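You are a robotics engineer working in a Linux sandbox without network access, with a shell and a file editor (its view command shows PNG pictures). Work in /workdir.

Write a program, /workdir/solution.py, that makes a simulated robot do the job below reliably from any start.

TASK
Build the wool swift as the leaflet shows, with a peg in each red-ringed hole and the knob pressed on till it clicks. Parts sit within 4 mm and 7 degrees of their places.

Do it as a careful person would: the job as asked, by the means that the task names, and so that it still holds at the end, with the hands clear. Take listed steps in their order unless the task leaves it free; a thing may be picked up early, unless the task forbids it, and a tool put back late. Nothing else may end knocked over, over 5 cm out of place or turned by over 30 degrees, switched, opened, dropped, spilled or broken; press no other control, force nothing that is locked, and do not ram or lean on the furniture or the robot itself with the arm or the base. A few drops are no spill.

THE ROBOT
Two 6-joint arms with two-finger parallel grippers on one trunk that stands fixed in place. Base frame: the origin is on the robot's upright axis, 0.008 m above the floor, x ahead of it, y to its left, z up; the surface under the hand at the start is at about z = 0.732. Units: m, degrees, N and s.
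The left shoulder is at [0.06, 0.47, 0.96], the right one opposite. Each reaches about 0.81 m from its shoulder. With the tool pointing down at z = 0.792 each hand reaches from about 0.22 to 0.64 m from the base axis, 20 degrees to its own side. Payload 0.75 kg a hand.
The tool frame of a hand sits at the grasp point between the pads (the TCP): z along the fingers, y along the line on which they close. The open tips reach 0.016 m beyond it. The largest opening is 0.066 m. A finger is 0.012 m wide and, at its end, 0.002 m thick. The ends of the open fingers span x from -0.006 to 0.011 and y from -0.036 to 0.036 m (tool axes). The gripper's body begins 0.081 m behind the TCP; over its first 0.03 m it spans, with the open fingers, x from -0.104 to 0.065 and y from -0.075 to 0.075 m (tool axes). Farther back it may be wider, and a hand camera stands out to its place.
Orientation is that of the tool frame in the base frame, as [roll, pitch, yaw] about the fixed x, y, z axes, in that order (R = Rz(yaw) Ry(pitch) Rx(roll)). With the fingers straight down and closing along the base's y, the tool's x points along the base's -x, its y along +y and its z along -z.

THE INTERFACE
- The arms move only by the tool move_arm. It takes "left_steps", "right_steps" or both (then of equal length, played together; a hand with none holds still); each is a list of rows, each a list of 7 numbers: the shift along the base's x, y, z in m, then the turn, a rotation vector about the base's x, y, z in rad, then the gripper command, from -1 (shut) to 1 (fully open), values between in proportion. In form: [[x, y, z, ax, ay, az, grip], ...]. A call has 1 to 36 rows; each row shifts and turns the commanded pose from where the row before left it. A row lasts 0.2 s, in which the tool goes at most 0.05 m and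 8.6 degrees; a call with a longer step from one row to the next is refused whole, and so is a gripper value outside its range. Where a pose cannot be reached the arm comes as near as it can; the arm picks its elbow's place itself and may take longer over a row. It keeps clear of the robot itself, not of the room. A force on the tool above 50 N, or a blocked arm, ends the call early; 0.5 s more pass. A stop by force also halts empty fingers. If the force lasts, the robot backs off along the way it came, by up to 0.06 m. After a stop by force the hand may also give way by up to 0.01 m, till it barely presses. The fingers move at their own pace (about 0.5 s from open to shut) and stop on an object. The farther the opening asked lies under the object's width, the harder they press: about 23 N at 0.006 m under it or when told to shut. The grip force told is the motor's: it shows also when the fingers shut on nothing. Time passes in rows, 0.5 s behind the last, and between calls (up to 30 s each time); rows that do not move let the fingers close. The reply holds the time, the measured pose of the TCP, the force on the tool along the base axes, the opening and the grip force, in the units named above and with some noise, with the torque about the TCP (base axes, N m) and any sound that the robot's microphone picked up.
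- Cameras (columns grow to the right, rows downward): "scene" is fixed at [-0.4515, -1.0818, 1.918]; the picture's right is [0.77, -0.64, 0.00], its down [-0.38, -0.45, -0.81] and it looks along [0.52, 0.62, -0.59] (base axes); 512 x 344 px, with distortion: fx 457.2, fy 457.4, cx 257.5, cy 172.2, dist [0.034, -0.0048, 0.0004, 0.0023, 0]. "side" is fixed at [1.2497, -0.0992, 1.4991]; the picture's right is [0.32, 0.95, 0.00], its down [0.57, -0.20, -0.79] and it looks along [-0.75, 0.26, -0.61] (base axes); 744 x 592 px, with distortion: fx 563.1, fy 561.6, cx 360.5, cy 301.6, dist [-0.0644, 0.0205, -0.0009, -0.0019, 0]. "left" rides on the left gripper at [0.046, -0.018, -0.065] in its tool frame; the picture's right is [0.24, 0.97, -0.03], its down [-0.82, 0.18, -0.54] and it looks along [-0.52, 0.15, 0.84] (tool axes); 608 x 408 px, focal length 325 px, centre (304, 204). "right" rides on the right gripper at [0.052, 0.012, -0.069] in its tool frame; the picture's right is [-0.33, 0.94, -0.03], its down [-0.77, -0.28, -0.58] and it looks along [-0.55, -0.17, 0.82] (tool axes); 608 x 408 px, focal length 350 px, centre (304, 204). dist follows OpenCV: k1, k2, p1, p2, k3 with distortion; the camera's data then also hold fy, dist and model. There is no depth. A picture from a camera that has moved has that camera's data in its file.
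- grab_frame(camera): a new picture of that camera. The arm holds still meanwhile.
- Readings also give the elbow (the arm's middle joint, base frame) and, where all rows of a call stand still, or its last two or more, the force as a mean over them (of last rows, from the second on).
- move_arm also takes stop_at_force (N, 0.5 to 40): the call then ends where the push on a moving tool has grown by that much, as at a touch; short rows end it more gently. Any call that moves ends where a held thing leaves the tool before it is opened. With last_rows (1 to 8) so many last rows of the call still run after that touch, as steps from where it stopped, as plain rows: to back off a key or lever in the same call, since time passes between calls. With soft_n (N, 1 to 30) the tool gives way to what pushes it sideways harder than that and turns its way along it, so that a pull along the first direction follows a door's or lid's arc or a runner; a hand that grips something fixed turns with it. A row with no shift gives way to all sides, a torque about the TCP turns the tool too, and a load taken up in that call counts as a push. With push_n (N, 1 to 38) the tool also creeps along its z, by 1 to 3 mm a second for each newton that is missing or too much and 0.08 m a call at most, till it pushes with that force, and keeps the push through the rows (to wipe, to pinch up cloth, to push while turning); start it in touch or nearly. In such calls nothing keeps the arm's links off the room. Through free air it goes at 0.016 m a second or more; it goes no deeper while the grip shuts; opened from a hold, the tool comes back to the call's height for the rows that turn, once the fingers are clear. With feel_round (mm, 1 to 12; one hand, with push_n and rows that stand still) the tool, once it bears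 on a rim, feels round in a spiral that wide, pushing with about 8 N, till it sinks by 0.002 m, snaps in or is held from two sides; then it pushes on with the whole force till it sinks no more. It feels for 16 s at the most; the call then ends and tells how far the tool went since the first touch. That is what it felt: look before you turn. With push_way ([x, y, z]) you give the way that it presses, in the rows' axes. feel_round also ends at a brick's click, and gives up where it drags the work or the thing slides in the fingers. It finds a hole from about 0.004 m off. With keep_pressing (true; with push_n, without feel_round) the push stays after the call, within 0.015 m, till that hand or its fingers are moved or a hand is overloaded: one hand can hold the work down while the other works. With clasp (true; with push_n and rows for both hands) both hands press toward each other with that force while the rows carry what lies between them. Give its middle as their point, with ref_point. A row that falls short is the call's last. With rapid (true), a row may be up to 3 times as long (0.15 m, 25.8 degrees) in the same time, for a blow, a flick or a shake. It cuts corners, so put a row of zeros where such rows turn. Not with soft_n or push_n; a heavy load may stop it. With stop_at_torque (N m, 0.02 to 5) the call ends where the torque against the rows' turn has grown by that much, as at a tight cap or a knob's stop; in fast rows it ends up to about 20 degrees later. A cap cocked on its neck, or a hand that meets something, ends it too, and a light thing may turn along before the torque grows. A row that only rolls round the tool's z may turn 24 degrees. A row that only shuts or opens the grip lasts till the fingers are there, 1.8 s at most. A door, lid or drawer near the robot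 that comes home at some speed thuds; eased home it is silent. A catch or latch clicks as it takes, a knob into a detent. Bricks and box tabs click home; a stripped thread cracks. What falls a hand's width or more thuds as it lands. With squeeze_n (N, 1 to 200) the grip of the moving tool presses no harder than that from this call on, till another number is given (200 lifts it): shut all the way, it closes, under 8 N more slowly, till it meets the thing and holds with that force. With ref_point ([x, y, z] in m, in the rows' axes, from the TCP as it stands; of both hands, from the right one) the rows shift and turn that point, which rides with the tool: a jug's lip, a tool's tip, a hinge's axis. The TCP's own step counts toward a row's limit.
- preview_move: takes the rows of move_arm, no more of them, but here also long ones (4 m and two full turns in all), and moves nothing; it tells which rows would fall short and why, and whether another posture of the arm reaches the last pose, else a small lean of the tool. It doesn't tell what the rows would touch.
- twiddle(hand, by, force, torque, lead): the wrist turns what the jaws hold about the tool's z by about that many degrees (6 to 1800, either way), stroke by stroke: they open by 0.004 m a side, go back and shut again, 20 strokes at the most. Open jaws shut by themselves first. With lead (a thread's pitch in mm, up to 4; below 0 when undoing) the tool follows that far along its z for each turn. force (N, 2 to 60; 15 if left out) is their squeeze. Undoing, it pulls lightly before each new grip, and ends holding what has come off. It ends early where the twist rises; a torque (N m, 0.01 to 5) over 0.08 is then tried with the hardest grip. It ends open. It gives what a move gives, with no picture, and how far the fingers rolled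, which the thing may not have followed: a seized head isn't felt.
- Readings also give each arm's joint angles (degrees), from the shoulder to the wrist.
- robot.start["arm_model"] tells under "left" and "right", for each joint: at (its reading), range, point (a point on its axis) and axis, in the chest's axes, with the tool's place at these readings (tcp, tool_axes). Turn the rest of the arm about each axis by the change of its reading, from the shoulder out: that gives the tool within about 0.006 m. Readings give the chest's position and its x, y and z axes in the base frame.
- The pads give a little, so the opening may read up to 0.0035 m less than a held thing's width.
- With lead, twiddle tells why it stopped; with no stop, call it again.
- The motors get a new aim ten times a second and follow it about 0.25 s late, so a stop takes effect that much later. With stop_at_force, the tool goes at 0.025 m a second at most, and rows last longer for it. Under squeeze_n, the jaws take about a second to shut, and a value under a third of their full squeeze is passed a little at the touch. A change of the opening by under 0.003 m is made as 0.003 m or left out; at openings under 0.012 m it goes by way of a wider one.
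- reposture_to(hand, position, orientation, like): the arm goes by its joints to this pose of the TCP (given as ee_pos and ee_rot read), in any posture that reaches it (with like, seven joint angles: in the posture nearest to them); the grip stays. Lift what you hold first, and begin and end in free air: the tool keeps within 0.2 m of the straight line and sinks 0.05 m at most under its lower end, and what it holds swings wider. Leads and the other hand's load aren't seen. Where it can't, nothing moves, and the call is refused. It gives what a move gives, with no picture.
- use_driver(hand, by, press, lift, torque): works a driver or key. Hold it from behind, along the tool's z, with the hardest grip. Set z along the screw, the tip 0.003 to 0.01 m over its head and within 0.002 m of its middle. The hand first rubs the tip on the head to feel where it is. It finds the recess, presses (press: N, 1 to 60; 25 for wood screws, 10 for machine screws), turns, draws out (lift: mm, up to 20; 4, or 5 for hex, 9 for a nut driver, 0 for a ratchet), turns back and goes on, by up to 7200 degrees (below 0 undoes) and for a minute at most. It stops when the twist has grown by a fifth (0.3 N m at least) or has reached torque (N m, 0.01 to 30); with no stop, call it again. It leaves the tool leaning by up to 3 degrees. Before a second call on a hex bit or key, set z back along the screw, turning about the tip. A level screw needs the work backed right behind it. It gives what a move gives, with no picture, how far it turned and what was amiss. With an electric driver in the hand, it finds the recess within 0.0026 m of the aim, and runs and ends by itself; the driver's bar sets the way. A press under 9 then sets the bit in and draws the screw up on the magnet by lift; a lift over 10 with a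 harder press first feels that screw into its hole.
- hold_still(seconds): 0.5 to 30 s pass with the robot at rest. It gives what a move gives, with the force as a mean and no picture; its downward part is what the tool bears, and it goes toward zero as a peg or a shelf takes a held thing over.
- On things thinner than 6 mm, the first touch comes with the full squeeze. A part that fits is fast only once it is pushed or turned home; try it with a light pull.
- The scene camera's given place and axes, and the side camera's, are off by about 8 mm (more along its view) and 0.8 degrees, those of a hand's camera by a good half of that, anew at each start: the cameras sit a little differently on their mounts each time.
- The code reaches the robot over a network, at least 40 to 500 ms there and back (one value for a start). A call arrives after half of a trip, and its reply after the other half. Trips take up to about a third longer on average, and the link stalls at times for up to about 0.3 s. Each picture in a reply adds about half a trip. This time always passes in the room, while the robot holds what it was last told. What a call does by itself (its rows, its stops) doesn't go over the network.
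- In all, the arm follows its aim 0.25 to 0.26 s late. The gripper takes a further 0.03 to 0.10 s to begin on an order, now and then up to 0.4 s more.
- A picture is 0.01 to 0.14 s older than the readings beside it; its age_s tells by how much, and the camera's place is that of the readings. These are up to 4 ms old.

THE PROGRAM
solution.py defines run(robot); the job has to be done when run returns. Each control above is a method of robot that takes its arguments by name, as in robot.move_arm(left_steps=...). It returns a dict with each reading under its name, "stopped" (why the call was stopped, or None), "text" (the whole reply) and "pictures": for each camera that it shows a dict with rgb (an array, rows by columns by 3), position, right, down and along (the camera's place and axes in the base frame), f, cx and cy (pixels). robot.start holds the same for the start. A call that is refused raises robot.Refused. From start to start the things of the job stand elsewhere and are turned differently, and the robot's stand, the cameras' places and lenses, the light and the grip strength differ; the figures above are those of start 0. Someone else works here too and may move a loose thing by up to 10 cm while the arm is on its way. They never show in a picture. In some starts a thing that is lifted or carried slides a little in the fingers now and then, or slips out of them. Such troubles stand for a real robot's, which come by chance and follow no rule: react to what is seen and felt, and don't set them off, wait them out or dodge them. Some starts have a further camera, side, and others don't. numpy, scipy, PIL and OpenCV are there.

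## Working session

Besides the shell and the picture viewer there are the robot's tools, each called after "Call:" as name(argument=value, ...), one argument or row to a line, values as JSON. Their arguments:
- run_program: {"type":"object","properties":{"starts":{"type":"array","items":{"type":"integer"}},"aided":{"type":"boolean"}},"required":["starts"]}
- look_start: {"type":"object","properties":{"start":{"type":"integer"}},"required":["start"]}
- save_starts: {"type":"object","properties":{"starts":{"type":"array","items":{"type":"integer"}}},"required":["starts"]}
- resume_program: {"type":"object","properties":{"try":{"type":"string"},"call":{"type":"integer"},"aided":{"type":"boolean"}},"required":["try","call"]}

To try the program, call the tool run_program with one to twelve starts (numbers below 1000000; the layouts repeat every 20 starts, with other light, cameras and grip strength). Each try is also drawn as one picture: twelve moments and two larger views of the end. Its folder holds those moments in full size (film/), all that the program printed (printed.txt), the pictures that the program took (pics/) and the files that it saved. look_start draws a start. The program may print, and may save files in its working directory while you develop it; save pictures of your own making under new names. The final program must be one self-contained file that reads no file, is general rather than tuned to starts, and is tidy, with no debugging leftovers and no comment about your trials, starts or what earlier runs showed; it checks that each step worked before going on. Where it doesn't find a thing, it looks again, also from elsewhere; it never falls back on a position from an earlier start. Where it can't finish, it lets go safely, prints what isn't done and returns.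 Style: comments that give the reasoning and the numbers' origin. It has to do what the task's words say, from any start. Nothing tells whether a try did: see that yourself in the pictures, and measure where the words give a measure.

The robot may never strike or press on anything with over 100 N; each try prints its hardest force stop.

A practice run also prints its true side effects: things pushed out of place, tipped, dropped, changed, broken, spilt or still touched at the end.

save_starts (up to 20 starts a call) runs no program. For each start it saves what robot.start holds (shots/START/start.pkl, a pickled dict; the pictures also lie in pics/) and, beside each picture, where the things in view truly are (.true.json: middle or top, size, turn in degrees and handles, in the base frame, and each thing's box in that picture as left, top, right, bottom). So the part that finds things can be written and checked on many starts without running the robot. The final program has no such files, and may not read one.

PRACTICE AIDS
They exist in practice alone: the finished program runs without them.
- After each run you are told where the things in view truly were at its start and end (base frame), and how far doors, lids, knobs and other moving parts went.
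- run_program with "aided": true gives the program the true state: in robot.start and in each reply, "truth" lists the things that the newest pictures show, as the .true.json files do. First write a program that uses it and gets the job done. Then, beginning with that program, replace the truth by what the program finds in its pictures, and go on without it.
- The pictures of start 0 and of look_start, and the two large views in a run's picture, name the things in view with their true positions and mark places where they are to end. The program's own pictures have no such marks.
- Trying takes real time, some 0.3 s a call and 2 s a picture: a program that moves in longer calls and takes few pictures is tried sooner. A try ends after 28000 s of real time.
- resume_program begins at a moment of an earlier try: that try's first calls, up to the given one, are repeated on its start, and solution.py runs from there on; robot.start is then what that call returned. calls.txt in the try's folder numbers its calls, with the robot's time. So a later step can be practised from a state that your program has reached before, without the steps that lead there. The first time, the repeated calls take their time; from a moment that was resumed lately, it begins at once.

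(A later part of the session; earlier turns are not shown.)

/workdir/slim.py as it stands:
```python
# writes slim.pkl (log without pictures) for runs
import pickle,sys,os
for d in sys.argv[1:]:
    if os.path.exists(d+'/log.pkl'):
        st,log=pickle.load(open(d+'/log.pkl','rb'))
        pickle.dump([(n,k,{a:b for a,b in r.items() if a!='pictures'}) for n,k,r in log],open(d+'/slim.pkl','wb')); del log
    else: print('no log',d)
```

Call:
run_program(
  starts=[100,101,102,104,106,110,114,115,116,117,118,119],
  aided=true,
)

```text
start 100: the program ran to its end; ended at 1796 s after 1127 calls; force stops 0; side effects: none; picture: runs/023_start100/film.png
truly, at the start (base frame, m): swift foot middle [0.421, -0.043, 0.753], turned -8.0 degrees; cross foot middle [0.384, 0.237, 0.753], turned 170.0 degrees; steel spindle middle [0.339, -0.23, 0.774], turned 174.0 degrees; nylon bush middle [0.373, -0.31, 0.749], turned -36.0 degrees; swift arm middle [0.35, 0.335, 0.751], turned -161.0 degrees; swift arm middle [0.366, 0.427, 0.751], turned -162.0 degrees; skein peg middle [0.456, -0.244, 0.794], turned -178.0 degrees; skein peg middle [0.532, -0.237, 0.794], turned 43.0 degrees; skein peg middle [0.462, -0.31, 0.794], turned -59.0 degrees; skein peg middle [0.538, -0.304, 0.794], turned 146.0 degrees; red knob middle [0.577, -0.16, 0.753], turned 172.0 degrees; green work board middle [0.389, 0.02, 0.747], turned -85.0 degrees; green shorts middle [0.679, 0.167, 0.764], its own corners (two of the hem, then the upper outer ends) [[0.731, 0.132, 0.733], [0.701, 0.239, 0.733], [0.722, 0.258, 0.757], [0.774, 0.133, 0.736]], the middle of its top edge [0.68, 0.253, 0.777], 20% lying open
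truly, at the end (base frame, m): swift foot middle [0.373, -0.044, 0.753], turned 59.0 degrees; cross foot middle [0.373, -0.044, 0.753], turned 150.0 degrees; steel spindle middle [0.373, -0.043, 0.778], turned 151.0 degrees; nylon bush middle [0.373, -0.043, 0.772], turned 12.0 degrees; swift arm middle [0.373, -0.043, 0.789], turned 119.0 degrees; swift arm middle [0.373, -0.043, 0.789], turned 29.0 degrees; skein peg middle [0.426, -0.138, 0.838], turned 122.0 degrees; skein peg middle [0.278, -0.095, 0.839], turned 91.0 degrees; skein peg middle [0.32, 0.052, 0.838], turned 123.0 degrees; skein peg middle [0.468, 0.009, 0.838], turned 121.0 degrees; red knob middle [0.373, -0.042, 0.813], turned -141.0 degrees
The swift is built.

start 101: the program ran to its end; ended at 1153 s after 734 calls; force stops 0; side effects: none; picture: runs/023_start101/film.png
truly, at the start (base frame, m): swift foot middle [0.387, 0.004, 0.767], turned -119.0 degrees; cross foot middle [0.462, 0.272, 0.767], turned -166.0 degrees; steel spindle middle [0.407, -0.227, 0.789], turned 38.0 degrees; nylon bush middle [0.595, -0.186, 0.764], turned 86.0 degrees; swift arm middle [0.432, 0.322, 0.766], turned -167.0 degrees; swift arm middle [0.388, 0.442, 0.766], turned 173.0 degrees; skein peg middle [0.55, -0.226, 0.809], turned -83.0 degrees; skein peg middle [0.626, -0.217, 0.809], turned -19.0 degrees; skein peg middle [0.558, -0.293, 0.809], turned 66.0 degrees; skein peg middle [0.629, -0.313, 0.808], turned -146.0 degrees; red knob middle [0.436, -0.316, 0.768], turned 59.0 degrees; green work board middle [0.476, 0.036, 0.762], turned -83.0 degrees; folded blue top middle [0.832, -0.342, 0.784]; folded blue top middle [0.837, -0.349, 0.759]
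truly, at the end (base frame, m): swift foot middle [0.404, 0.002, 0.767], turned -120.0 degrees; cross foot middle [0.404, 0.002, 0.767], turned 150.0 degrees; steel spindle middle [0.404, 0.003, 0.793], turned 8.0 degrees; nylon bush middle [0.404, 0.002, 0.787], turned -135.0 degrees; swift arm middle [0.404, 0.003, 0.804], turned 100.0 degrees; swift arm middle [0.404, 0.003, 0.804], turned 11.0 degrees; skein peg middle [0.423, -0.103, 0.853], turned -76.0 degrees; skein peg middle [0.297, -0.018, 0.853], turned -51.0 degrees; skein peg middle [0.384, 0.11, 0.853], turned 74.0 degrees; skein peg middle [0.51, 0.024, 0.853], turned -137.0 degrees; red knob middle [0.404, 0.003, 0.827], turned 178.0 degrees
The swift is built.

start 102: the program ran to its end; ended at 1933 s after 1020 calls; force stops 0; side effects: none; picture: runs/023_start102/film.png
truly, at the start (base frame, m): swift foot middle [0.355, 0.055, 0.768], turned 168.0 degrees; cross foot middle [0.458, 0.347, 0.768], turned 171.0 degrees; steel spindle middle [0.318, -0.099, 0.79], turned -156.0 degrees; nylon bush middle [0.474, -0.289, 0.764], turned -100.0 degrees; swift arm middle [0.45, 0.453, 0.766], turned 0.0 degrees; swift arm middle [0.49, 0.582, 0.757], turned -180.0 degrees; skein peg middle [0.456, -0.137, 0.81], turned 135.0 degrees; skein peg middle [0.533, -0.136, 0.81], turned -111.0 degrees; skein peg middle [0.456, -0.204, 0.81], turned -53.0 degrees; skein peg middle [0.533, -0.203, 0.81], turned 119.0 degrees; red knob middle [0.422, -0.101, 0.769], turned -46.0 degrees; green work board middle [0.411, 0.132, 0.763], turned -90.0 degrees
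truly, at the end (base frame, m): swift foot middle [0.366, 0.082, 0.768], turned 70.0 degrees; cross foot middle [0.367, 0.082, 0.768], turned 159.0 degrees; steel spindle middle [0.368, 0.082, 0.794], turned 168.0 degrees; nylon bush middle [0.367, 0.082, 0.788], turned -111.0 degrees; swift arm middle [0.368, 0.081, 0.805], turned -71.0 degrees; swift arm middle [0.368, 0.082, 0.805], turned -161.0 degrees; skein peg middle [0.332, 0.184, 0.854], turned -2.0 degrees; skein peg middle [0.266, 0.047, 0.855], turned -105.0 degrees; skein peg middle [0.38, 0.013, 0.779], turned -148.0 degrees; skein peg middle [0.604, -0.035, 0.756], turned -13.0 degrees; red knob middle [0.369, 0.081, 0.829], turned -25.0 degrees; green shorts middle [0.712, 0.255, 0.779], its own corners (two of the hem, then the upper outer ends) [[0.761, 0.216, 0.748], [0.74, 0.325, 0.748], [0.762, 0.342, 0.773], [0.803, 0.213, 0.752]], the middle of its top edge [0.72, 0.34, 0.792], 20% lying open; folded blue top middle [0.753, -0.298, 0.785]; folded blue top middle [0.761, -0.3, 0.76]; swift leaflet middle [0.897, 0.506, 0.88], turned -90.0 degrees; green work board middle [0.411, 0.132, 0.763], turned -90.0 degrees
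The cross foot slipped out of the fingers.
ALLS: raise _Cut()
                                                    ^^^^^^^^^^^^
<run_path>._Cut

start 104: the program ran to its end; ended at 1140 s after 828 calls; force stops 0; side effects: none; picture: runs/023_start104/film.png
truly, at the start (base frame, m): swift foot middle [0.554, -0.017, 0.769], turned -21.0 degrees; cross foot middle [0.499, 0.15, 0.769], turned -163.0 degrees; steel spindle middle [0.414, -0.301, 0.791], turned -48.0 degrees; nylon bush middle [0.469, -0.184, 0.765], turned -95.0 degrees; swift arm middle [0.549, 0.344, 0.767], turned -164.0 degrees; swift arm middle [0.517, 0.247, 0.767], turned 177.0 degrees; skein peg middle [0.528, -0.331, 0.811], turned -93.0 degrees; skein peg middle [0.604, -0.336, 0.811], turned -93.0 degrees; skein peg middle [0.524, -0.398, 0.811], turned 13.0 degrees; skein peg middle [0.601, -0.403, 0.811], turned -3.0 degrees; red knob middle [0.499, -0.253, 0.769], turned -30.0 degrees; green work board middle [0.5, -0.06, 0.763], turned -93.0 degrees
truly, at the end (base frame, m): swift foot middle [0.417, -0.023, 0.769], turned 40.0 degrees; cross foot middle [0.417, -0.023, 0.769], turned 130.0 degrees; steel spindle middle [0.417, -0.023, 0.794], turned 47.0 degrees; nylon bush middle [0.417, -0.023, 0.788], turned -88.0 degrees; swift arm middle [0.417, -0.023, 0.805], turned 80.0 degrees; swift arm middle [0.416, -0.023, 0.805], turned 170.0 degrees; skein peg middle [0.397, -0.13, 0.855], turned -48.0 degrees; skein peg middle [0.31, -0.003, 0.855], turned -63.0 degrees; skein peg middle [0.436, 0.084, 0.855], turned 2.0 degrees; skein peg middle [0.523, -0.042, 0.855], turned -17.0 degrees; red knob middle [0.417, -0.023, 0.829], turned 28.0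 degrees; green work board middle [0.5, -0.06, 0.763], turned -93.0 degrees
The swift is built.

start 106: the program ran to its end; ended at 1232 s after 828 calls; force stops 0; side effects: none; picture: runs/023_start106/film.png
truly, at the start (base frame, m): swift foot middle [0.411, 0.025, 0.751], turned 178.0 degrees; cross foot middle [0.475, 0.211, 0.751], turned 170.0 degrees; steel spindle middle [0.377, -0.273, 0.772], turned 95.0 degrees; nylon bush middle [0.533, -0.227, 0.747], turned 141.0 degrees; swift arm middle [0.482, 0.266, 0.749], turned 168.0 degrees; swift arm middle [0.497, 0.401, 0.749], turned -10.0 degrees; skein peg middle [0.491, -0.28, 0.792], turned -78.0 degrees; skein peg middle [0.569, -0.262, 0.791], turned 14.0 degrees; skein peg middle [0.486, -0.346, 0.792], turned -94.0 degrees; skein peg middle [0.561, -0.352, 0.792], turned 134.0 degrees; red knob middle [0.362, -0.438, 0.742], turned -86.0 degrees; green work board middle [0.468, -0.012, 0.745], turned -94.0 degrees
truly, at the end (base frame, m): swift foot middle [0.399, -0.042, 0.751], turned -120.0 degrees; cross foot middle [0.4, -0.042, 0.751], turned 150.0 degrees; steel spindle middle [0.4, -0.042, 0.776], turned -177.0 degrees; nylon bush middle [0.4, -0.042, 0.77], turned -50.0 degrees; swift arm middle [0.401, -0.043, 0.787], turned 99.0 degrees; swift arm middle [0.401, -0.042, 0.787], turned -171.0 degrees; skein peg middle [0.417, -0.148, 0.836], turned -35.0 degrees; skein peg middle [0.295, -0.058, 0.836], turned 27.0 degrees; skein peg middle [0.384, 0.063, 0.836], turned -103.0 degrees; skein peg middle [0.507, -0.026, 0.835], turned 136.0 degrees; red knob middle [0.401, -0.042, 0.81], turned -91.0 degrees
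The swift is built.

start 110: the program ran to its end; ended at 1750 s after 1151 calls; force stops 0; side effects: the hand isn't clear of swift peg2; picture: runs/023_start110/film.png
truly, at the start (base frame, m): swift foot middle [0.501, 0.102, 0.759], turned -136.0 degrees; cross foot middle [0.414, 0.36, 0.759], turned -13.0 degrees; steel spindle middle [0.39, -0.109, 0.78], turned 86.0 degrees; nylon bush middle [0.529, -0.063, 0.755], turned -177.0 degrees; swift arm middle [0.412, 0.428, 0.757], turned 175.0 degrees; swift arm middle [0.391, 0.515, 0.757], turned -175.0 degrees; skein peg middle [0.504, -0.121, 0.799], turned -60.0 degrees; skein peg middle [0.577, -0.114, 0.799], turned 106.0 degrees; skein peg middle [0.51, -0.186, 0.799], turned -134.0 degrees; skein peg middle [0.573, -0.206, 0.798], turned 35.0 degrees; red knob middle [0.578, -0.311, 0.75], turned 177.0 degrees; green work board middle [0.436, 0.133, 0.753], turned -84.0 degrees
truly, at the end (base frame, m): swift foot middle [0.397, 0.063, 0.759], turned 71.0 degrees; cross foot middle [0.397, 0.063, 0.759], turned -19.0 degrees; steel spindle middle [0.396, 0.062, 0.784], turned 145.0 degrees; nylon bush middle [0.396, 0.062, 0.777], turned -65.0 degrees; swift arm middle [0.395, 0.061, 0.794], turned 137.0 degrees; swift arm middle [0.395, 0.061, 0.794], turned 47.0 degrees; skein peg middle [0.497, -0.101, 0.766], turned 155.0 degrees; skein peg middle [0.323, -0.016, 0.841], turned 50.0 degrees; skein peg middle [0.318, 0.133, 0.842], turned -99.0 degrees; skein peg middle [0.638, 0.16, 0.747], turned -172.0 degrees; red knob middle [0.393, 0.06, 0.817], turned -172.0 degrees; green work board middle [0.436, 0.133, 0.753], turned -84.0 degrees; yellow long-sleeved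 top middle [0.755, -0.029, 0.767], its own corners (two of the hem, then the upper outer ends) [[0.729, -0.113, 0.74], [0.672, 0.023, 0.742], [0.739, 0.065, 0.749], [0.775, -0.024, 0.742]], the middle of its top edge [0.791, 0.002, 0.762], 17% lying open; green shorts middle [0.73, 0.267, 0.771], its own corners (two of the hem, then the upper outer ends) [[0.782, 0.232, 0.74], [0.751, 0.339, 0.74], [0.772, 0.358, 0.764], [0.825, 0.234, 0.743]], the middle of its top edge [0.729, 0.353, 0.784], 20% lying open
The light arm slipped out of the fingers.
ALLS: raise _Cut()
                                                    ^^^^^^^^^^^^
<run_path>._Cut

start 114: the program ran to its end; ended at 1005 s after 736 calls; force stops 0; side effects: none; picture: runs/023_start114/film.png
truly, at the start (base frame, m): swift foot middle [0.491, 0.09, 0.758], turned 90.0 degrees; cross foot middle [0.43, 0.293, 0.758], turned 177.0 degrees; steel spindle middle [0.412, -0.184, 0.78], turned -103.0 degrees; nylon bush middle [0.447, -0.151, 0.755], turned -89.0 degrees; swift arm middle [0.478, 0.35, 0.757], turned 166.0 degrees; swift arm middle [0.569, 0.5, 0.754], turned 22.0 degrees; skein peg middle [0.525, -0.212, 0.8], turned -92.0 degrees; skein peg middle [0.6, -0.215, 0.8], turned 5.0 degrees; skein peg middle [0.522, -0.279, 0.8], turned -92.0 degrees; skein peg middle [0.598, -0.282, 0.8], turned -92.0 degrees; red knob middle [0.601, -0.133, 0.759], turned 130.0 degrees; green work board middle [0.492, 0.054, 0.753], turned -92.0 degrees
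truly, at the end (base frame, m): swift foot middle [0.417, 0.018, 0.758], turned 50.0 degrees; cross foot middle [0.417, 0.017, 0.758], turned 140.0 degrees; steel spindle middle [0.418, 0.017, 0.784], turned -31.0 degrees; nylon bush middle [0.417, 0.017, 0.777], turned -42.0 degrees; swift arm middle [0.418, 0.017, 0.794], turned 90.0 degrees; swift arm middle [0.419, 0.017, 0.794], turned -1.0 degrees; skein peg middle [0.418, -0.09, 0.843], turned -59.0 degrees; skein peg middle [0.312, 0.018, 0.844], turned -4.0 degrees; skein peg middle [0.419, 0.124, 0.843], turned -121.0 degrees; skein peg middle [0.526, 0.016, 0.842], turned -117.0 degrees; red knob middle [0.419, 0.017, 0.818], turned -105.0 degrees
The swift is built.

start 115: the program ran to its end; ended at 989 s after 783 calls; force stops 0; side effects: none; picture: runs/023_start115/film.png
truly, at the start (base frame, m): swift foot middle [0.46, -0.06, 0.763], turned 24.0 degrees; cross foot middle [0.55, 0.204, 0.763], turned -166.0 degrees; steel spindle middle [0.435, -0.259, 0.785], turned 131.0 degrees; nylon bush middle [0.628, -0.231, 0.759], turned 82.0 degrees; swift arm middle [0.586, 0.282, 0.761], turned -171.0 degrees; swift arm middle [0.639, 0.389, 0.761], turned -172.0 degrees; skein peg middle [0.574, -0.296, 0.806], turned -177.0 degrees; skein peg middle [0.653, -0.3, 0.806], turned 92.0 degrees; skein peg middle [0.57, -0.365, 0.806], turned 149.0 degrees; skein peg middle [0.649, -0.369, 0.806], turned -94.0 degrees; red knob middle [0.508, -0.389, 0.763], turned -128.0 degrees; green work board middle [0.547, -0.017, 0.757], turned -94.0 degrees
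truly, at the end (base frame, m): swift foot middle [0.479, -0.038, 0.763], turned 50.0 degrees; cross foot middle [0.479, -0.038, 0.763], turned 140.0 degrees; steel spindle middle [0.478, -0.037, 0.789], turned 97.0 degrees; nylon bush middle [0.479, -0.037, 0.783], turned 129.0 degrees; swift arm middle [0.478, -0.038, 0.8], turned 89.0 degrees; swift arm middle [0.477, -0.037, 0.8], turned 179.0 degrees; skein peg middle [0.476, -0.15, 0.851], turned -138.0 degrees; skein peg middle [0.365, -0.036, 0.851], turned 73.0 degrees; skein peg middle [0.48, 0.074, 0.851], turned 119.0 degrees; skein peg middle [0.588, -0.039, 0.852], turned -89.0 degrees; red knob middle [0.478, -0.037, 0.825], turned -171.0 degrees
The swift is built.

start 116: the program ran to its end; ended at 1859 s after 1081 calls; force stops 0; side effects: swift peg3 on the floor; picture: runs/023_start116/film.png
truly, at the start (base frame, m): swift foot middle [0.462, -0.069, 0.764], turned 73.0 degrees; cross foot middle [0.493, 0.144, 0.764], turned -16.0 degrees; steel spindle middle [0.386, -0.334, 0.785], turned 82.0 degrees; nylon bush middle [0.32, -0.388, 0.76], turned -118.0 degrees; swift arm middle [0.5, 0.216, 0.762], turned -8.0 degrees; swift arm middle [0.607, 0.322, 0.758], turned -9.0 degrees; skein peg middle [0.497, -0.37, 0.805], turned -137.0 degrees; skein peg middle [0.572, -0.378, 0.805], turned 23.0 degrees; skein peg middle [0.489, -0.436, 0.805], turned 29.0 degrees; skein peg middle [0.565, -0.444, 0.805], turned 27.0 degrees; red knob middle [0.492, -0.54, 0.755], turned -165.0 degrees; green work board middle [0.483, -0.1, 0.758], turned -96.0 degrees
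truly, at the end (base frame, m): swift foot middle [0.425, -0.038, 0.764], turned 50.0 degrees; cross foot middle [0.424, -0.038, 0.764], turned -40.0 degrees; steel spindle middle [0.424, -0.038, 0.789], turned 64.0 degrees; nylon bush middle [0.424, -0.038, 0.783], turned -128.0 degrees; swift arm middle [0.423, -0.038, 0.8], turned -149.0 degrees; swift arm middle [0.423, -0.038, 0.8], turned -59.0 degrees; skein peg middle [0.477, -0.13, 0.849], turned 174.0 degrees; skein peg middle [0.33, -0.093, 0.849], turned 77.0 degrees; skein peg middle [0.3, 0.007, 0.011], turned -100.0 degrees; skein peg middle [0.515, 0.017, 0.849], turned 10.0 degrees; red knob middle [0.423, -0.038, 0.824], turned 119.0 degrees; green shorts middle [0.796, -0.013, 0.775], its own corners (two of the hem, then the upper outer ends) [[0.84, -0.057, 0.744], [0.832, 0.054, 0.744], [0.857, 0.068, 0.768], [0.882, -0.065, 0.747]], the middle of its top edge [0.814, 0.071, 0.788], 20% lying open; folded blue top middle [0.743, -0.563, 0.78]; folded blue top middle [0.745, -0.572, 0.755]; green work board middle [0.483, -0.1, 0.758], turned -96.0 degrees; swift leaflet middle [1.01, 0.163, 0.875], turned -97.0 degrees
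ALLS: raise _Cut()
                                                    ^^^^^^^^^^^^
<run_path>._Cut

start 117: the program ran to its end; ended at 2076 s after 1050 calls; force stops 0; side effects: none; picture: runs/023_start117/film.png
truly, at the start (base frame, m): swift foot middle [0.462, 0.069, 0.771], turned 42.0 degrees; cross foot middle [0.444, 0.252, 0.771], turned -177.0 degrees; steel spindle middle [0.29, -0.268, 0.793], turned 48.0 degrees; nylon bush middle [0.278, -0.15, 0.767], turned 66.0 degrees; swift arm middle [0.394, 0.442, 0.759], turned 1.0 degrees; swift arm middle [0.495, 0.358, 0.769], turned 170.0 degrees; skein peg middle [0.43, -0.284, 0.814], turned 101.0 degrees; skein peg middle [0.508, -0.285, 0.814], turned -174.0 degrees; skein peg middle [0.429, -0.353, 0.814], turned -135.0 degrees; skein peg middle [0.507, -0.354, 0.814], turned -2.0 degrees; red knob middle [0.364, -0.409, 0.771], turned -50.0 degrees; green work board middle [0.39, -0.01, 0.765], turned -91.0 degrees; folded blue top middle [0.696, -0.438, 0.787]; green shorts middle [0.693, 0.106, 0.782], its own corners (two of the hem, then the upper outer ends) [[0.741, 0.066, 0.751], [0.723, 0.176, 0.751], [0.746, 0.193, 0.775], [0.784, 0.062, 0.754]], the middle of its top edge [0.703, 0.192, 0.795], 20% lying open; folded blue top middle [0.705, -0.439, 0.762]; yellow long-sleeved top middle [0.683, -0.19, 0.779], its own corners (two of the hem, then the upper outer ends) [[0.648, -0.27, 0.751], [0.608, -0.128, 0.753], [0.679, -0.094, 0.76], [0.704, -0.187, 0.753]], the middle of its top edge [0.723, -0.163, 0.773], 17% lying open
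truly, at the end (base frame, m): swift foot middle [0.436, -0.044, 0.771], turned 59.0 degrees; cross foot middle [0.436, -0.044, 0.771], turned 149.0 degrees; steel spindle middle [0.436, -0.044, 0.797], turned 0.0 degrees; nylon bush middle [0.436, -0.044, 0.791], turned -24.0 degrees; swift arm middle [0.435, -0.044, 0.808], turned 101.0 degrees; swift arm middle [0.435, -0.045, 0.808], turned 11.0 degrees; skein peg middle [0.456, -0.153, 0.859], turned 128.0 degrees; skein peg middle [0.327, -0.066, 0.858], turned -167.0 degrees; skein peg middle [0.423, 0.079, 0.863], turned 133.0 degrees; skein peg middle [0.543, -0.024, 0.859], turned -20.0 degrees; red knob middle [0.436, -0.044, 0.832], turned -78.0 degrees; green work board middle [0.39, -0.01, 0.765], turned -91.0 degrees; green shorts middle [0.693, 0.106, 0.779], its own corners (two of the hem, then the upper outer ends) [[0.741, 0.066, 0.751], [0.723, 0.176, 0.751], [0.746, 0.192, 0.774], [0.785, 0.061, 0.754]], the middle of its top edge [0.703, 0.191, 0.793], 20% lying open; yellow long-sleeved top middle [0.683, -0.19, 0.779], its own corners (two of the hem, then the upper outer ends) [[0.648, -0.27, 0.751], [0.608, -0.128, 0.753], [0.679, -0.094, 0.76], [0.704, -0.187, 0.753]], the middle of its top edge [0.723, -0.163, 0.773], 17% lying open; folded blue top middle [0.696, -0.438, 0.787]; folded blue top middle [0.705, -0.439, 0.762]
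ALLS: raise _Cut()
                                                    ^^^^^^^^^^^^
<run_path>._Cut

start 118: the program ran to its end; ended at 971 s after 664 calls; force stops 0; side effects: none; picture: runs/023_start118/film.png
truly, at the start (base frame, m): swift foot middle [0.41, -0.007, 0.76], turned -17.0 degrees; cross foot middle [0.542, 0.267, 0.76], turned 0.0 degrees; steel spindle middle [0.441, -0.243, 0.782], turned 55.0 degrees; nylon bush middle [0.405, -0.327, 0.756], turned -99.0 degrees; swift arm middle [0.467, 0.33, 0.758], turned -166.0 degrees; swift arm middle [0.457, 0.45, 0.756], turned -159.0 degrees; skein peg middle [0.559, -0.258, 0.802], turned -45.0 degrees; skein peg middle [0.636, -0.251, 0.802], turned 132.0 degrees; skein peg middle [0.564, -0.325, 0.802], turned -15.0 degrees; skein peg middle [0.642, -0.319, 0.802], turned 113.0 degrees; red knob middle [0.482, -0.441, 0.753], turned 2.0 degrees; green work board middle [0.493, 0.009, 0.754], turned -85.0 degrees
truly, at the end (base frame, m): swift foot middle [0.421, -0.033, 0.76], turned 50.0 degrees; cross foot middle [0.421, -0.034, 0.76], turned -39.0 degrees; steel spindle middle [0.421, -0.034, 0.786], turned 92.0 degrees; nylon bush middle [0.421, -0.034, 0.78], turned 174.0 degrees; swift arm middle [0.42, -0.034, 0.797], turned 91.0 degrees; swift arm middle [0.42, -0.034, 0.797], turned 1.0 degrees; skein peg middle [0.422, -0.144, 0.847], turned -7.0 degrees; skein peg middle [0.31, -0.037, 0.846], turned 115.0 degrees; skein peg middle [0.419, 0.075, 0.847], turned -14.0 degrees; skein peg middle [0.529, -0.032, 0.847], turned 105.0 degrees; red knob middle [0.42, -0.034, 0.821], turned -167.0 degrees
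The swift is built.

start 119: the program ran to its end; ended at 1126 s after 885 calls; force stops 0; side effects: none; picture: runs/023_start119/film.png
truly, at the start (base frame, m): swift foot middle [0.457, 0.122, 0.762], turned -99.0 degrees; cross foot middle [0.328, 0.325, 0.762], turned -179.0 degrees; steel spindle middle [0.3, -0.164, 0.783], turned -123.0 degrees; nylon bush middle [0.344, -0.119, 0.758], turned -168.0 degrees; swift arm middle [0.347, 0.405, 0.76], turned 167.0 degrees; swift arm middle [0.369, 0.539, 0.757], turned -155.0 degrees; skein peg middle [0.415, -0.18, 0.803], turned -121.0 degrees; skein peg middle [0.491, -0.174, 0.803], turned -86.0 degrees; skein peg middle [0.42, -0.246, 0.803], turned 74.0 degrees; skein peg middle [0.496, -0.24, 0.803], turned 16.0 degrees; red knob middle [0.324, -0.355, 0.753], turned -78.0 degrees; green work board middle [0.353, 0.082, 0.756], turned -86.0 degrees; yellow long-sleeved top middle [0.672, -0.073, 0.77], its own corners (two of the hem, then the upper outer ends) [[0.644, -0.156, 0.743], [0.59, -0.019, 0.745], [0.659, 0.022, 0.751], [0.692, -0.068, 0.745]], the middle of its top edge [0.709, -0.043, 0.765], 17% lying open; folded blue top middle [0.696, -0.32, 0.779]; folded blue top middle [0.701, -0.328, 0.754]
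truly, at the end (base frame, m): swift foot middle [0.372, 0.056, 0.762], turned -130.0 degrees; cross foot middle [0.372, 0.055, 0.762], turned 140.0 degrees; steel spindle middle [0.371, 0.054, 0.787], turned -65.0 degrees; nylon bush middle [0.371, 0.055, 0.781], turned -117.0 degrees; swift arm middle [0.371, 0.054, 0.798], turned 88.0 degrees; swift arm middle [0.37, 0.053, 0.798], turned 178.0 degrees; skein peg middle [0.367, -0.054, 0.847], turned -107.0 degrees; skein peg middle [0.263, 0.057, 0.846], turned 26.0 degrees; skein peg middle [0.374, 0.161, 0.847], turned 43.0 degrees; skein peg middle [0.476, 0.05, 0.847], turned -20.0 degrees; red knob middle [0.37, 0.052, 0.821], turned -134.0 degrees; green work board middle [0.353, 0.081, 0.756], turned -86.0 degrees; green shorts middle [0.653, 0.222, 0.769], its own corners (two of the hem, then the upper outer ends) [[0.705, 0.187, 0.742], [0.677, 0.295, 0.742], [0.698, 0.313, 0.765], [0.749, 0.186, 0.746]], the middle of its top edge [0.655, 0.308, 0.784], 20% lying open; folded blue top middle [0.696, -0.32, 0.779]
The swift is built.
```

```bash
cd /workdir && export OMP_NUM_THREADS=1 && python slim.py runs/023* >/dev/null 2>&1; cat ez.py; for r in runs/023*; do echo $r $(grep -e SETBACK -e DROPPED $r/trace.txt | sed 's/SETBACK the//' | cut -c1-50 | tr '\n' ';' | cut -c1-420); done
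```

```text
# ez.py RUNGLOB: every peg easing, with the true state; marks when pegs fly
import glob,sys,re,pickle,numpy as np
for d in sorted(glob.glob('runs/'+sys.argv[1])):
    log=pickle.load(open(d+'/slim.pkl','rb'))
    def pegs(i): return [t for t in (log[i][2].get('truth') or []) if 'peg' in t['name']]
    flown=[i for i in range(len(log)) if any(t['tilt']>12 for t in pegs(i))]
    boom=flown[0] if flown else 10**6
    E=[]; last=-99
    for l in open(d+'/trace.txt'):
        m=re.match(r'\[(\d+)\] ease to go (\S+) sunk (\S+) off \[ *(\S+) +(\S+) *\] wanted (\S+)',l)
        if m:
            i=int(m[1])
            if i-last>4: E.append([])
            last=i; E[-1].append((i,*map(float,m.groups()[1:])))
    print('==',d[5:],'first tipped peg at',boom)
    for e in E:
        if e[0][0]>boom: break
        tail=e[-int(sys.argv[2]):] if len(sys.argv)>2 else e
        print(' ',e[0][0],e[-1][0],len(e),' '.join('%.1f%s'%(x[1],'(%.1f)'%x[2] if abs(x[2])>.45 else '') for x in tail),'BOOM' if e[0][0]<=boom<=e[-1][0]+6 else '')
runs/023_start100 [613] peg 2 or its seat cannot be made out;[686] peg 1 is nowhere to be seen;[966] peg 1 is nowhere to be seen;
runs/023_start101
runs/023_start102 [100] left arm did not get there: stopped in row ;[101] DROPPED cross foot;[343] knob is not seen between the fingers;[357] knob is not seen between the fingers;[970] SETBACK no grip takes the peg 2 to its seat;[1020] peg 3 is nowhere to be seen;
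runs/023_start104 [318] light arm or its seat cannot be made out;
runs/023_start106 [338] fingers do not get round the knob;
runs/023_start110 [246] left arm did not get there: stopped in row ;[247] DROPPED light arm;[691] peg 4 or its seat cannot be made out;[908] SETBACK no grip takes the peg 2 to its seat;[959] peg 3 is nowhere to be seen;
runs/023_start114
runs/023_start115
runs/023_start116 [557] peg 2 or its seat cannot be made out;[635] peg 1 is nowhere to be seen;[969] peg 1 is nowhere to be seen;[1025] peg 1 is nowhere to be seen;[1081] peg 1 is nowhere to be seen;
runs/023_start117 [800] peg 1 is nowhere to be seen;[847] peg 1 is nowhere to be seen;[897] peg 1 is nowhere to be seen;[951] peg 1 is nowhere to be seen;[998] peg 1 is nowhere to be seen;
runs/023_start118
runs/023_start119 [69] foot has moved;
```

```bash
cd /workdir && export OMP_NUM_THREADS=1 && ls runs/023_start100 && python ez.py "023*" | cut -c1-200; cat tr.py
```

```text
calls.txt
film
film.png
log.pkl
pics
printed.txt
show.pkl
slim.pkl
solution.py
trace.txt
== 023_start100 first tipped peg at 605
  466 472 3 14.6 17.9 16.7 
  479 485 3 14.5 11.3 11.2 
  493 503 4 10.2 9.4 7.7 7.0 
  508 514 3 5.3 4.0 3.3 
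  519 519 1 1.3 
  549 549 1 16.6 
  554 554 1 15.3 
  560 566 3 14.3 12.9 12.1(0.5) 
  572 579 3 10.5 9.6 7.6 
  584 584 1 4.7 
  591 591 1 3.6 
  596 600 2 2.8(0.5) 2.1 BOOM
== 023_start101 first tipped peg at 1000000
  390 390 1 16.7 
  396 423 9 15.5 14.5 12.9 11.8 11.1 10.9(0.7) 10.9(0.7) 10.9(0.7) 10.1 
  431 439 3 8.5 7.0 5.9 
  444 444 1 4.4 
  449 449 1 2.0 
  455 458 2 0.4(1.6) 0.9 
  485 488 2 17.3 16.5 
  494 497 2 15.2 13.5 
  510 513 2 16.4 16.4 
  519 526 3 15.3 13.9 12.5 
  532 532 1 10.7 
  538 538 1 8.9 
  544 544 1 4.5 
  551 551 1 2.9 
  556 556 1 0.9 
  585 592 3 15.3 15.9 14.5 
  599 603 2 13.0 10.5 
  611 614 2 10.8 9.3 
  619 623 2 8.2 7.2 
  628 637 4 3.9 3.6 1.1(1.1) 0.6(0.6) 
  664 678 5 15.2 17.5 16.6 15.9 15.0 
  684 691 3 13.9 11.3 9.2 
  697 697 1 8.2 
  702 702 1 6.4 
  707 714 3 5.2 3.5 1.5 
  720 720 1 0.7 
== 023_start102 first tipped peg at 710
  448 451 2 15.4 14.5 
  456 465 4 10.9(-0.5) 14.7 8.9 9.6 
  470 476 3 11.5 6.3 6.1 
  482 485 2 7.5 0.8 
  511 511 1 14.9 
  516 520 2 15.6 14.2 
  528 534 3 12.7 10.3 10.4 
  540 548 3 7.9 6.8 3.6 
  554 554 1 2.9 
  561 561 1 -0.8 
  598 601 2 16.6 15.3 
  608 608 1 14.3 
  614 627 5 11.4 10.8(0.9) 10.7(1.0) 10.7(1.1) 9.9 
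  632 639 3 10.6 8.1 6.3 
  646 656 4 4.8 3.5 0.1(0.9) 0.2 
  685 685 1 17.4 
  693 699 3 17.4 13.9 13.1 
  707 713 3 10.9(0.8) 10.7(0.8) 10.1 BOOM
== 023_start104 first tipped peg at 1000000
  488 501 5 15.6 16.9 17.2 18.0 14.6 
  509 516 3 14.5 11.7 10.9 
  522 522 1 8.7 
  527 531 2 8.2 3.5 
  536 536 1 4.3 
  542 564 8 2.2 0.7(1.4) 0.8(1.5) 0.8(1.6) 0.8(1.6) 0.8(1.0) 0.8(0.9) 0.7(0.5) 
  601 608 3 16.2 15.4 14.1 
  614 623 4 12.5 10.9 11.8 9.2 
  630 630 1 8.4 
  636 649 5 5.5 4.3 3.1 2.2 1.7 
  654 654 1 0.3 
  693 696 2 13.6 14.1 
  702 702 1 12.4 
  707 707 1 9.0 
  714 718 2 8.3 5.0 
  726 733 3 4.3 3.3 1.0 
  763 763 1 15.7 
  769 769 1 13.3 
  775 775 1 12.4 
  781 784 2 10.2 8.9 
  789 793 2 7.8 6.1 
  799 814 5 4.8 3.8 2.9 2.2 1.1 
== 023_start106 first tipped peg at 1000000
  427 427 1 16.8 
  432 435 2 16.3 13.9 
  443 459 6 12.9 11.2(0.9) 11.0(1.1) 11.0(1.0) 11.1(0.9) 10.2 
  466 466 1 10.5 
  472 478 3 9.4 8.3 7.7 
  484 487 2 6.5 5.1 
  493 496 2 2.7 0.9 
  524 524 1 15.8 
  530 541 4 14.8 14.2 13.1 11.7 
  547 547 1 8.7 
  552 560 3 6.6 5.9 4.4 
  565 565 1 3.8 
  582 582 1 15.6 
  587 587 1 14.7 
  592 595 2 13.2 11.0 
  603 606 2 11.4 8.6 
  611 626 5 6.9 5.9 4.7 3.7 1.9 
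  632 632 1 -0.3 
  661 661 1 15.9 
  667 670 2 13.2 11.4(0.6) 
  675 675 1 11.3 
  680 680 1 7.9 
  688 688 1 7.7(0.5) 
  693 693 1 5.8 
  698 701 2 4.8 1.6 
  709 736 10 0.8(1.0) 0.8(1.0) 0.8(1.0) 0.8(0.9) 0.8(0.9) 0.8(1.0) 0.8(1.0) 0.7(1.0) 0.6(0.8) 0.6 
  764 764 1 16.2 
  770 773 2 14.6 14.1 
  778 781 2 12.8 10.5 
  787 787 1 9.4 
  792 792 1 6.7 
  797 801 2 5.5 4.1 
  806 814 3 3.2 2.0 1.0 
== 023_start110 first tipped peg at 680
  426 437 4 16.8 15.7 17.1 13.2 
  445 445 1 10.8 
  453 468 5 10.7 6.6 2.8 3.4 4.5 
  474 474 1 1.2 
  504 507 2 15.0 16.6 
  512 512 1 14.4 
  519 519 1 14.0 
  524 531 3 11.7 9.2 8.3 
  536 548 4 7.0 5.7 3.4 1.9 
  555 555 1 0.9 
  587 603 6 16.2 14.7 12.9 13.7 11.5(0.6) 10.7 
  609 613 2 11.4 9.1 
  618 621 2 6.7(-0.5) 6.4 
  628 628 1 1.2(-0.7) 
  658 658 1 16.3 
  664 667 2 15.8 14.2 
  674 680 3 12.1 10.6 10.6(1.3) BOOM
== 023_start114 first tipped peg at 1000000
  422 428 3 17.9 16.9 15.1 
  433 436 2 13.7 13.0 
  441 451 4 11.8 11.1 8.0(-0.5) 8.1 
  457 457 1 5.9 
  465 469 2 6.3 3.3 
  475 481 3 0.8(2.1) 0.6(1.1) 0.7 
  511 511 1 16.1 
  519 519 1 15.2 
  524 527 2 13.8 10.9 
  534 534 1 7.2 
  542 553 4 6.7 4.9 2.8 1.9 
  558 558 1 1.5 
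  563 563 1 -0.3(0.7) 
  592 592 1 15.5 
  600 600 1 15.5 
  605 613 3 14.4 12.5 10.4 
  619 640 7 6.8 5.3 5.8 4.8 3.6 2.7 1.2 
  668 671 2 15.1 16.1 
  677 677 1 14.1 
  685 715 9 14.0 11.2 10.5(0.6) 8.8 7.9 7.1 5.8 2.5 1.8 
  723 723 1 1.3 
== 023_start115 first tipped peg at 1000000
  436 439 2 16.9 15.5 
  444 444 1 12.0 
  449 452 2 15.1 11.2 
  459 459 1 8.6 
  467 476 4 6.3 2.8 4.6 2.6(-0.5) 
  484 484 1 2.8 
  489 489 1 0.8 
  518 518 1 17.1 
  526 529 2 17.2 15.7 
  534 543 4 14.7 13.9 12.8 11.6 
  548 555 3 11.0 9.8 7.7 
  562 579 6 5.7 5.2 4.3 3.7 2.2 0.9 
  613 620 3 16.6 16.0 15.2 
  626 626 1 12.0(0.5) 
  631 631 1 12.2(2.9) 
  642 652 4 15.9 11.9 16.1 12.1 
  660 667 3 7.0 10.6 8.0 
  672 672 1 7.3 
  680 687 3 5.2 2.6 0.8 
  718 718 1 16.3 
  723 723 1 15.1 
  731 746 5 15.0 13.7 12.4 11.5 9.6 
  751 762 4 7.5 7.1 5.2 3.4 
  769 769 1 0.3 
== 023_start116 first tipped peg at 549
  414 414 1 16.8 
  420 420 1 14.5 
  425 425 1 13.3 
  430 439 4 11.6 11.5(0.9) 11.3(1.0) 10.4 
  447 447 1 9.9 
  454 454 1 7.4 
  461 467 3 6.2 2.7 1.3 
  498 498 1 15.2 
  503 503 1 13.8 
  509 509 1 12.8 
  514 517 2 11.4 10.3 
  522 522 1 9.4 
  527 531 2 8.3 5.0 
  537 537 1 3.8 
  542 545 2 2.6 2.1 BOOM
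== 023_start117 first tipped peg at 554
  434 434 1 16.2 
  442 442 1 15.0 
  450 456 3 14.7 13.3 10.8 
  462 462 1 8.1 
  468 471 2 6.4 4.5 
  476 476 1 3.2 
  481 481 1 2.3 
  486 486 1 0.6 
  512 516 2 17.6 15.8 
  521 525 2 14.5 13.5 
  534 534 1 16.1 
  539 539 1 15.6 
  545 545 1 13.4 
  552 555 2 11.9 6.9(-1.7) BOOM
== 023_start118 first tipped peg at 1000000
  375 378 2 16.7 15.3 
  386 390 2 13.2 13.5 
  395 395 1 11.3 
  400 400 1 8.1 
  406 406 1 7.0 
  412 412 1 5.7(0.5) 
  417 421 2 3.8 0.8 
  450 450 1 15.9 
  458 477 7 16.1 14.1 12.8 12.2 11.1 10.3 8.7 
  483 489 3 7.6 7.1 5.5 
  494 494 1 4.3 
  499 499 1 2.2 
  505 505 1 0.1(0.7) 
  533 533 1 17.0 
  539 542 2 13.1 12.9 
  549 549 1 11.7 
  555 558 2 7.9(-0.5) 6.1(-0.6) 
  566 570 2 4.3(-0.5) 1.7(-0.5) 
  577 577 1 0.4(-0.5) 
  604 604 1 17.1 
  612 615 2 16.7 12.7 
  620 620 1 11.0 
  626 626 1 9.1 
  632 650 6 7.3 5.5 5.3 4.7 3.4 1.1 
== 023_start119 first tipped peg at 1000000
  446 446 1 16.7 
  453 460 3 17.1 12.1 9.3 
  467 467 1 5.3 
  474 474 1 4.1 
  480 480 1 1.7 
  485 485 1 2.3 
  502 505 2 15.3 14.1 
  512 516 2 11.1 11.7 
  521 527 3 10.6 7.8 6.8 
  532 532 1 4.8 
  537 537 1 2.8 
  544 548 2 2.0 0.3 
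  578 582 2 15.0 15.3 
  590 596 3 15.1 10.8(0.6) 10.9(2.1) 
  605 605 1 16.9 
  610 617 3 14.1 13.2 12.9 
  623 629 3 11.4 10.5 9.4 
  637 659 7 8.5 7.0 6.2 4.9 4.4 1.2(0.7) 0.9 
  694 697 2 15.2 16.1 
  704 710 3 11.3 11.1 11.2(1.8) 
  720 723 2 15.5 16.2 
  731 734 2 14.1 13.4 
  742 745 2 11.8 10.9 
  750 753 2 10.1 7.6 
  758 788 10 6.1 4.2 1.8 0.7(0.9) 0.6(1.1) 0.6(1.1) 0.6(1.1) 0.6(1.4) 0.6(1.1) 0.4(-0.5) 
  824 833 4 15.5 17.5 17.8 16.7 
  839 851 4 14.9 13.5 11.3 10.0 
  856 863 3 9.2 7.5 3.0 
  871 871 1 0.4 
# tr.py run lo hi [names] [x]: readings and truth by call (x: truth only)
import pickle,numpy as np,sys,os
run,lo,hi=sys.argv[1],int(sys.argv[2]),int(sys.argv[3]); names=sys.argv[4].split(',') if len(sys.argv)>4 else ['peg']; moves=len(sys.argv)<6
if not os.path.exists(f'runs/{run}/slim.pkl'): os.system(f'python slim.py runs/{run}')
log=pickle.load(open(f'runs/{run}/slim.pkl','rb')); last=None
for i in range(lo,min(hi,len(log))):
    n,k,r=log[i]
    t=[(x['name'][-3:],*[round(c*1000) for c in x['centre']],x.get('tilt'),int(x.get('yaw',0))) for x in r.get('truth') or [] if any(m in x['name'] for m in names)]
    s=' '.join(str(x).replace(' ','').replace("'",'') for x in t if x not in (last or [])); last=t
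    if n=='grab_frame' or not moves:
        if s: print(i,n[0],s)
    else:
        h='left' if 'left_steps' in k else 'right'; q=np.array(k[h+'_steps'])
        print(i,h[0],len(q),*(q[:,:3].sum(0)*1000).round(1),'g',round(q[-1,6],1),'->',*(np.array(r[h+'_ee_pos'])*1000).round(1),'F',*np.round(r[h+'_contact_force']).astype(int),'gap',r[h+'_finger_gap'],r[h+'_finger_force'],r.get('heard') or '',s)
```

```bash
cd /workdir && export OMP_NUM_THREADS=1 && for a in "100 592 608" "116 538 552" "117 548 557"; do set -- $a; echo == $1; python tr.py 023_start$1 $2 $3 peg,arm | cut -c1-250; awk -v lo=$2 -v hi=$3 '{n=substr($1,2)+0} n>=lo-10 && n<=hi && / ease /' runs/023_start$1/trace.txt | cut -c1-130; done
```

```text
== 100
592 r 1 -0.3 -0.2 -0.7 g -1.0 -> 393.8 -151.3 847.4 F 3 4 2 gap 0.0116 5.6  (arm,374,-46,789,0,100) (arm,374,-46,789,0,10) (peg,393,-151,842,1,-142) (peg,532,-237,794,0,43) (peg,355,61,838,0,-61) (peg,538,-304,794,0,146)
593 r 1 -0.3 -0.1 -0.6 g -1.0 -> 393.4 -151.6 846.6 F 3 4 2 gap 0.0116 5.2  (peg,393,-152,841,1,-142)
596 r 1 -0.2 0.0 -0.6 g -1.0 -> 393.2 -151.7 846.1 F 3 3 2 gap 0.0116 5.9  (peg,355,61,838,0,-62)
597 r 1 -0.1 0.1 -0.6 g -1.0 -> 393.0 -151.7 845.9 F 3 4 3 gap 0.0116 5.4  (peg,392,-152,840,1,-142)
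600 r 1 -0.1 -0.1 -0.7 g -1.0 -> 392.4 -152.2 843.0 F 3 4 0 gap 0.0116 5.2  (arm,374,-46,789,1,100) (arm,374,-46,789,1,10) (peg,392,-152,837,1,-141) (peg,356,60,840,1,-62)
603 r 6 1.0 2.3 36.9 g -1.0 -> 389.8 -153.2 866.0 F -1 0 -6 gap 0.0116 5.5  (arm,373,-43,789,0,105) (arm,374,-42,790,3,14) (peg,389,-153,860,1,-141) (peg,351,63,841,7,0)
604 g (arm,373,-44,791,3,14) (peg,389,-153,861,1,-140) (peg,342,66,842,7,10)
605 l 4 45.8 -3.9 6.5 g 1.0 -> 439.1 -11.5 942.2 F -13 10 0 gap 0.0659 0.0  (arm,373,-42,789,0,120) (arm,373,-42,789,0,29) (peg,403,122,750,89,-93)
606 g (peg,403,125,750,89,-93)
607 l 36 -208.7 -3.4 -41.4 g 1.0 -> 234.2 -11.3 901.9 F -1 9 2 gap 0.0659 0.1  
[584] ease to go 4.667 sunk 0.3 off [-0.514 -0.129] wanted 5.028 tilt 1.155 askew 0.54
[591] ease to go 3.631 sunk 0.177 off [ 0.157 -0.028] wanted 2.028 tilt 0.682 askew 0.165
[596] ease to go 2.754 sunk 0.478 off [-0.196 -0.076] wanted 0.228 tilt 0.677 askew 0.268
[600] ease to go 2.06 sunk 0.404 off [-0.512 -0.082] wanted -0.972 tilt 0.581 askew 0.265
== 116
538 r 1 -0.8 0.4 -0.8 g -1.0 -> 430.7 -151.6 857.9 F 5 3 3 gap 0.0116 6.4  (arm,425,-39,800,0,-89) (arm,425,-38,800,0,0) (peg,427,-146,852,1,-83) (peg,572,-378,805,0,23) (peg,423,69,849,0,46) (peg,565,-444,805,0,27)
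539 r 1 -0.5 0.3 -0.6 g -1.0 -> 430.3 -151.7 857.2 F 5 5 2 gap 0.0116 5.6  (arm,425,-39,800,0,0) (peg,426,-146,851,1,-83) (peg,424,68,849,0,46)
542 r 1 -0.2 0.1 -0.6 g -1.0 -> 429.7 -151.9 856.1 F 4 4 2 gap 0.0116 5.5  (arm,425,-39,800,0,-90) (peg,426,-147,851,1,-83)
545 r 1 -0.1 0.1 -0.6 g -1.0 -> 429.0 -152.0 853.4 F 6 5 1 gap 0.0116 6.0  (arm,425,-39,800,1,-90) (arm,425,-39,800,1,0) (peg,425,-147,848,0,-83) (peg,424,67,851,1,46)
548 r 6 0.2 1.0 38.2 g -1.0 -> 427.0 -153.4 876.0 F -1 0 -7 gap 0.0118 6.3  (arm,425,-37,801,4,-145) (arm,424,-37,801,4,-55) (peg,423,-148,871,0,-82) (peg,512,26,846,2,-108)
549 g (arm,421,-40,802,8,-147) (arm,421,-39,802,8,-57) (peg,501,12,867,14,-93)
550 l 13 23.3 3.3 -10.4 g 1.0 -> 423.7 -2.5 962.1 F -12 9 -2 gap 0.066 0.1 thud (arm,422,-38,800,0,-149) (arm,422,-38,800,0,-59) (peg,300,7,11,89,-100)
[531] ease to go 4.982 sunk 0.238 off [-0.455 -0.15 ] wanted 4.976 tilt 1.147 askew 0.51
[537] ease to go 3.831 sunk -0.029 off [ 0.095 -0.221] wanted 2.576 tilt 0.765 askew 0.226
[542] ease to go 2.579 sunk 0.053 off [-0.217 -0.129] wanted 0.776 tilt 0.63 askew 0.297
[545] ease to go 2.099 sunk 0.241 off [-0.49   0.133] wanted 0.176 tilt 0.531 askew 0.347
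== 117
548 r 1 0.0 -0.1 -0.6 g -1.0 -> 458.3 -154.8 876.3 F 3 4 2 gap 0.0118 4.6  (arm,437,-44,808,0,100) (arm,436,-44,808,0,10) (peg,457,-150,871,1,127) (peg,508,-285,814,0,-174) (peg,417,64,858,0,-147) (peg,507,-354,814,0,-2)
549 r 1 -0.1 -0.2 -0.6 g -1.0 -> 457.9 -154.7 875.2 F 4 4 2 gap 0.0118 4.3  
552 r 1 -0.2 -0.6 -0.7 g -1.0 -> 457.3 -155.9 872.3 F 6 6 1 gap 0.0118 4.4  (arm,436,-44,808,1,100) (arm,436,-44,808,1,10) (peg,456,-152,867,1,127) (peg,418,65,857,0,-147)
553 g (arm,436,-45,808,0,100) (arm,436,-46,808,0,10) (peg,456,-152,867,2,127) (peg,421,72,867,12,162)
554 g (peg,423,78,863,20,134)
555 r 1 0.2 -0.1 -0.6 g -1.0 -> 457.4 -156.0 872.0 F 5 4 2 gap 0.0118 4.2  (peg,423,78,863,19,134)
556 r 1 0.1 -0.1 -0.5 g -1.0 -> 457.6 -156.1 872.0 F 4 4 0 gap 0.0118 4.8  (peg,423,78,864,19,134)
[539] ease to go 15.628 sunk 0.0 off [ 0.244 -0.242] wanted 14.884 tilt 1.986 askew 0.309
[545] ease to go 13.394 sunk 0.0 off [-0.402 -0.483] wanted 12.484 tilt 1.818 askew 0.413
[552] ease to go 11.861 sunk 0.036 off [0.518 0.793] wanted 9.484 tilt 1.199 askew 0.135
[555] ease to go 6.933 sunk -1.731 off [-0.232  0.226] wanted 8.884 tilt 1.418 askew 0.639
```

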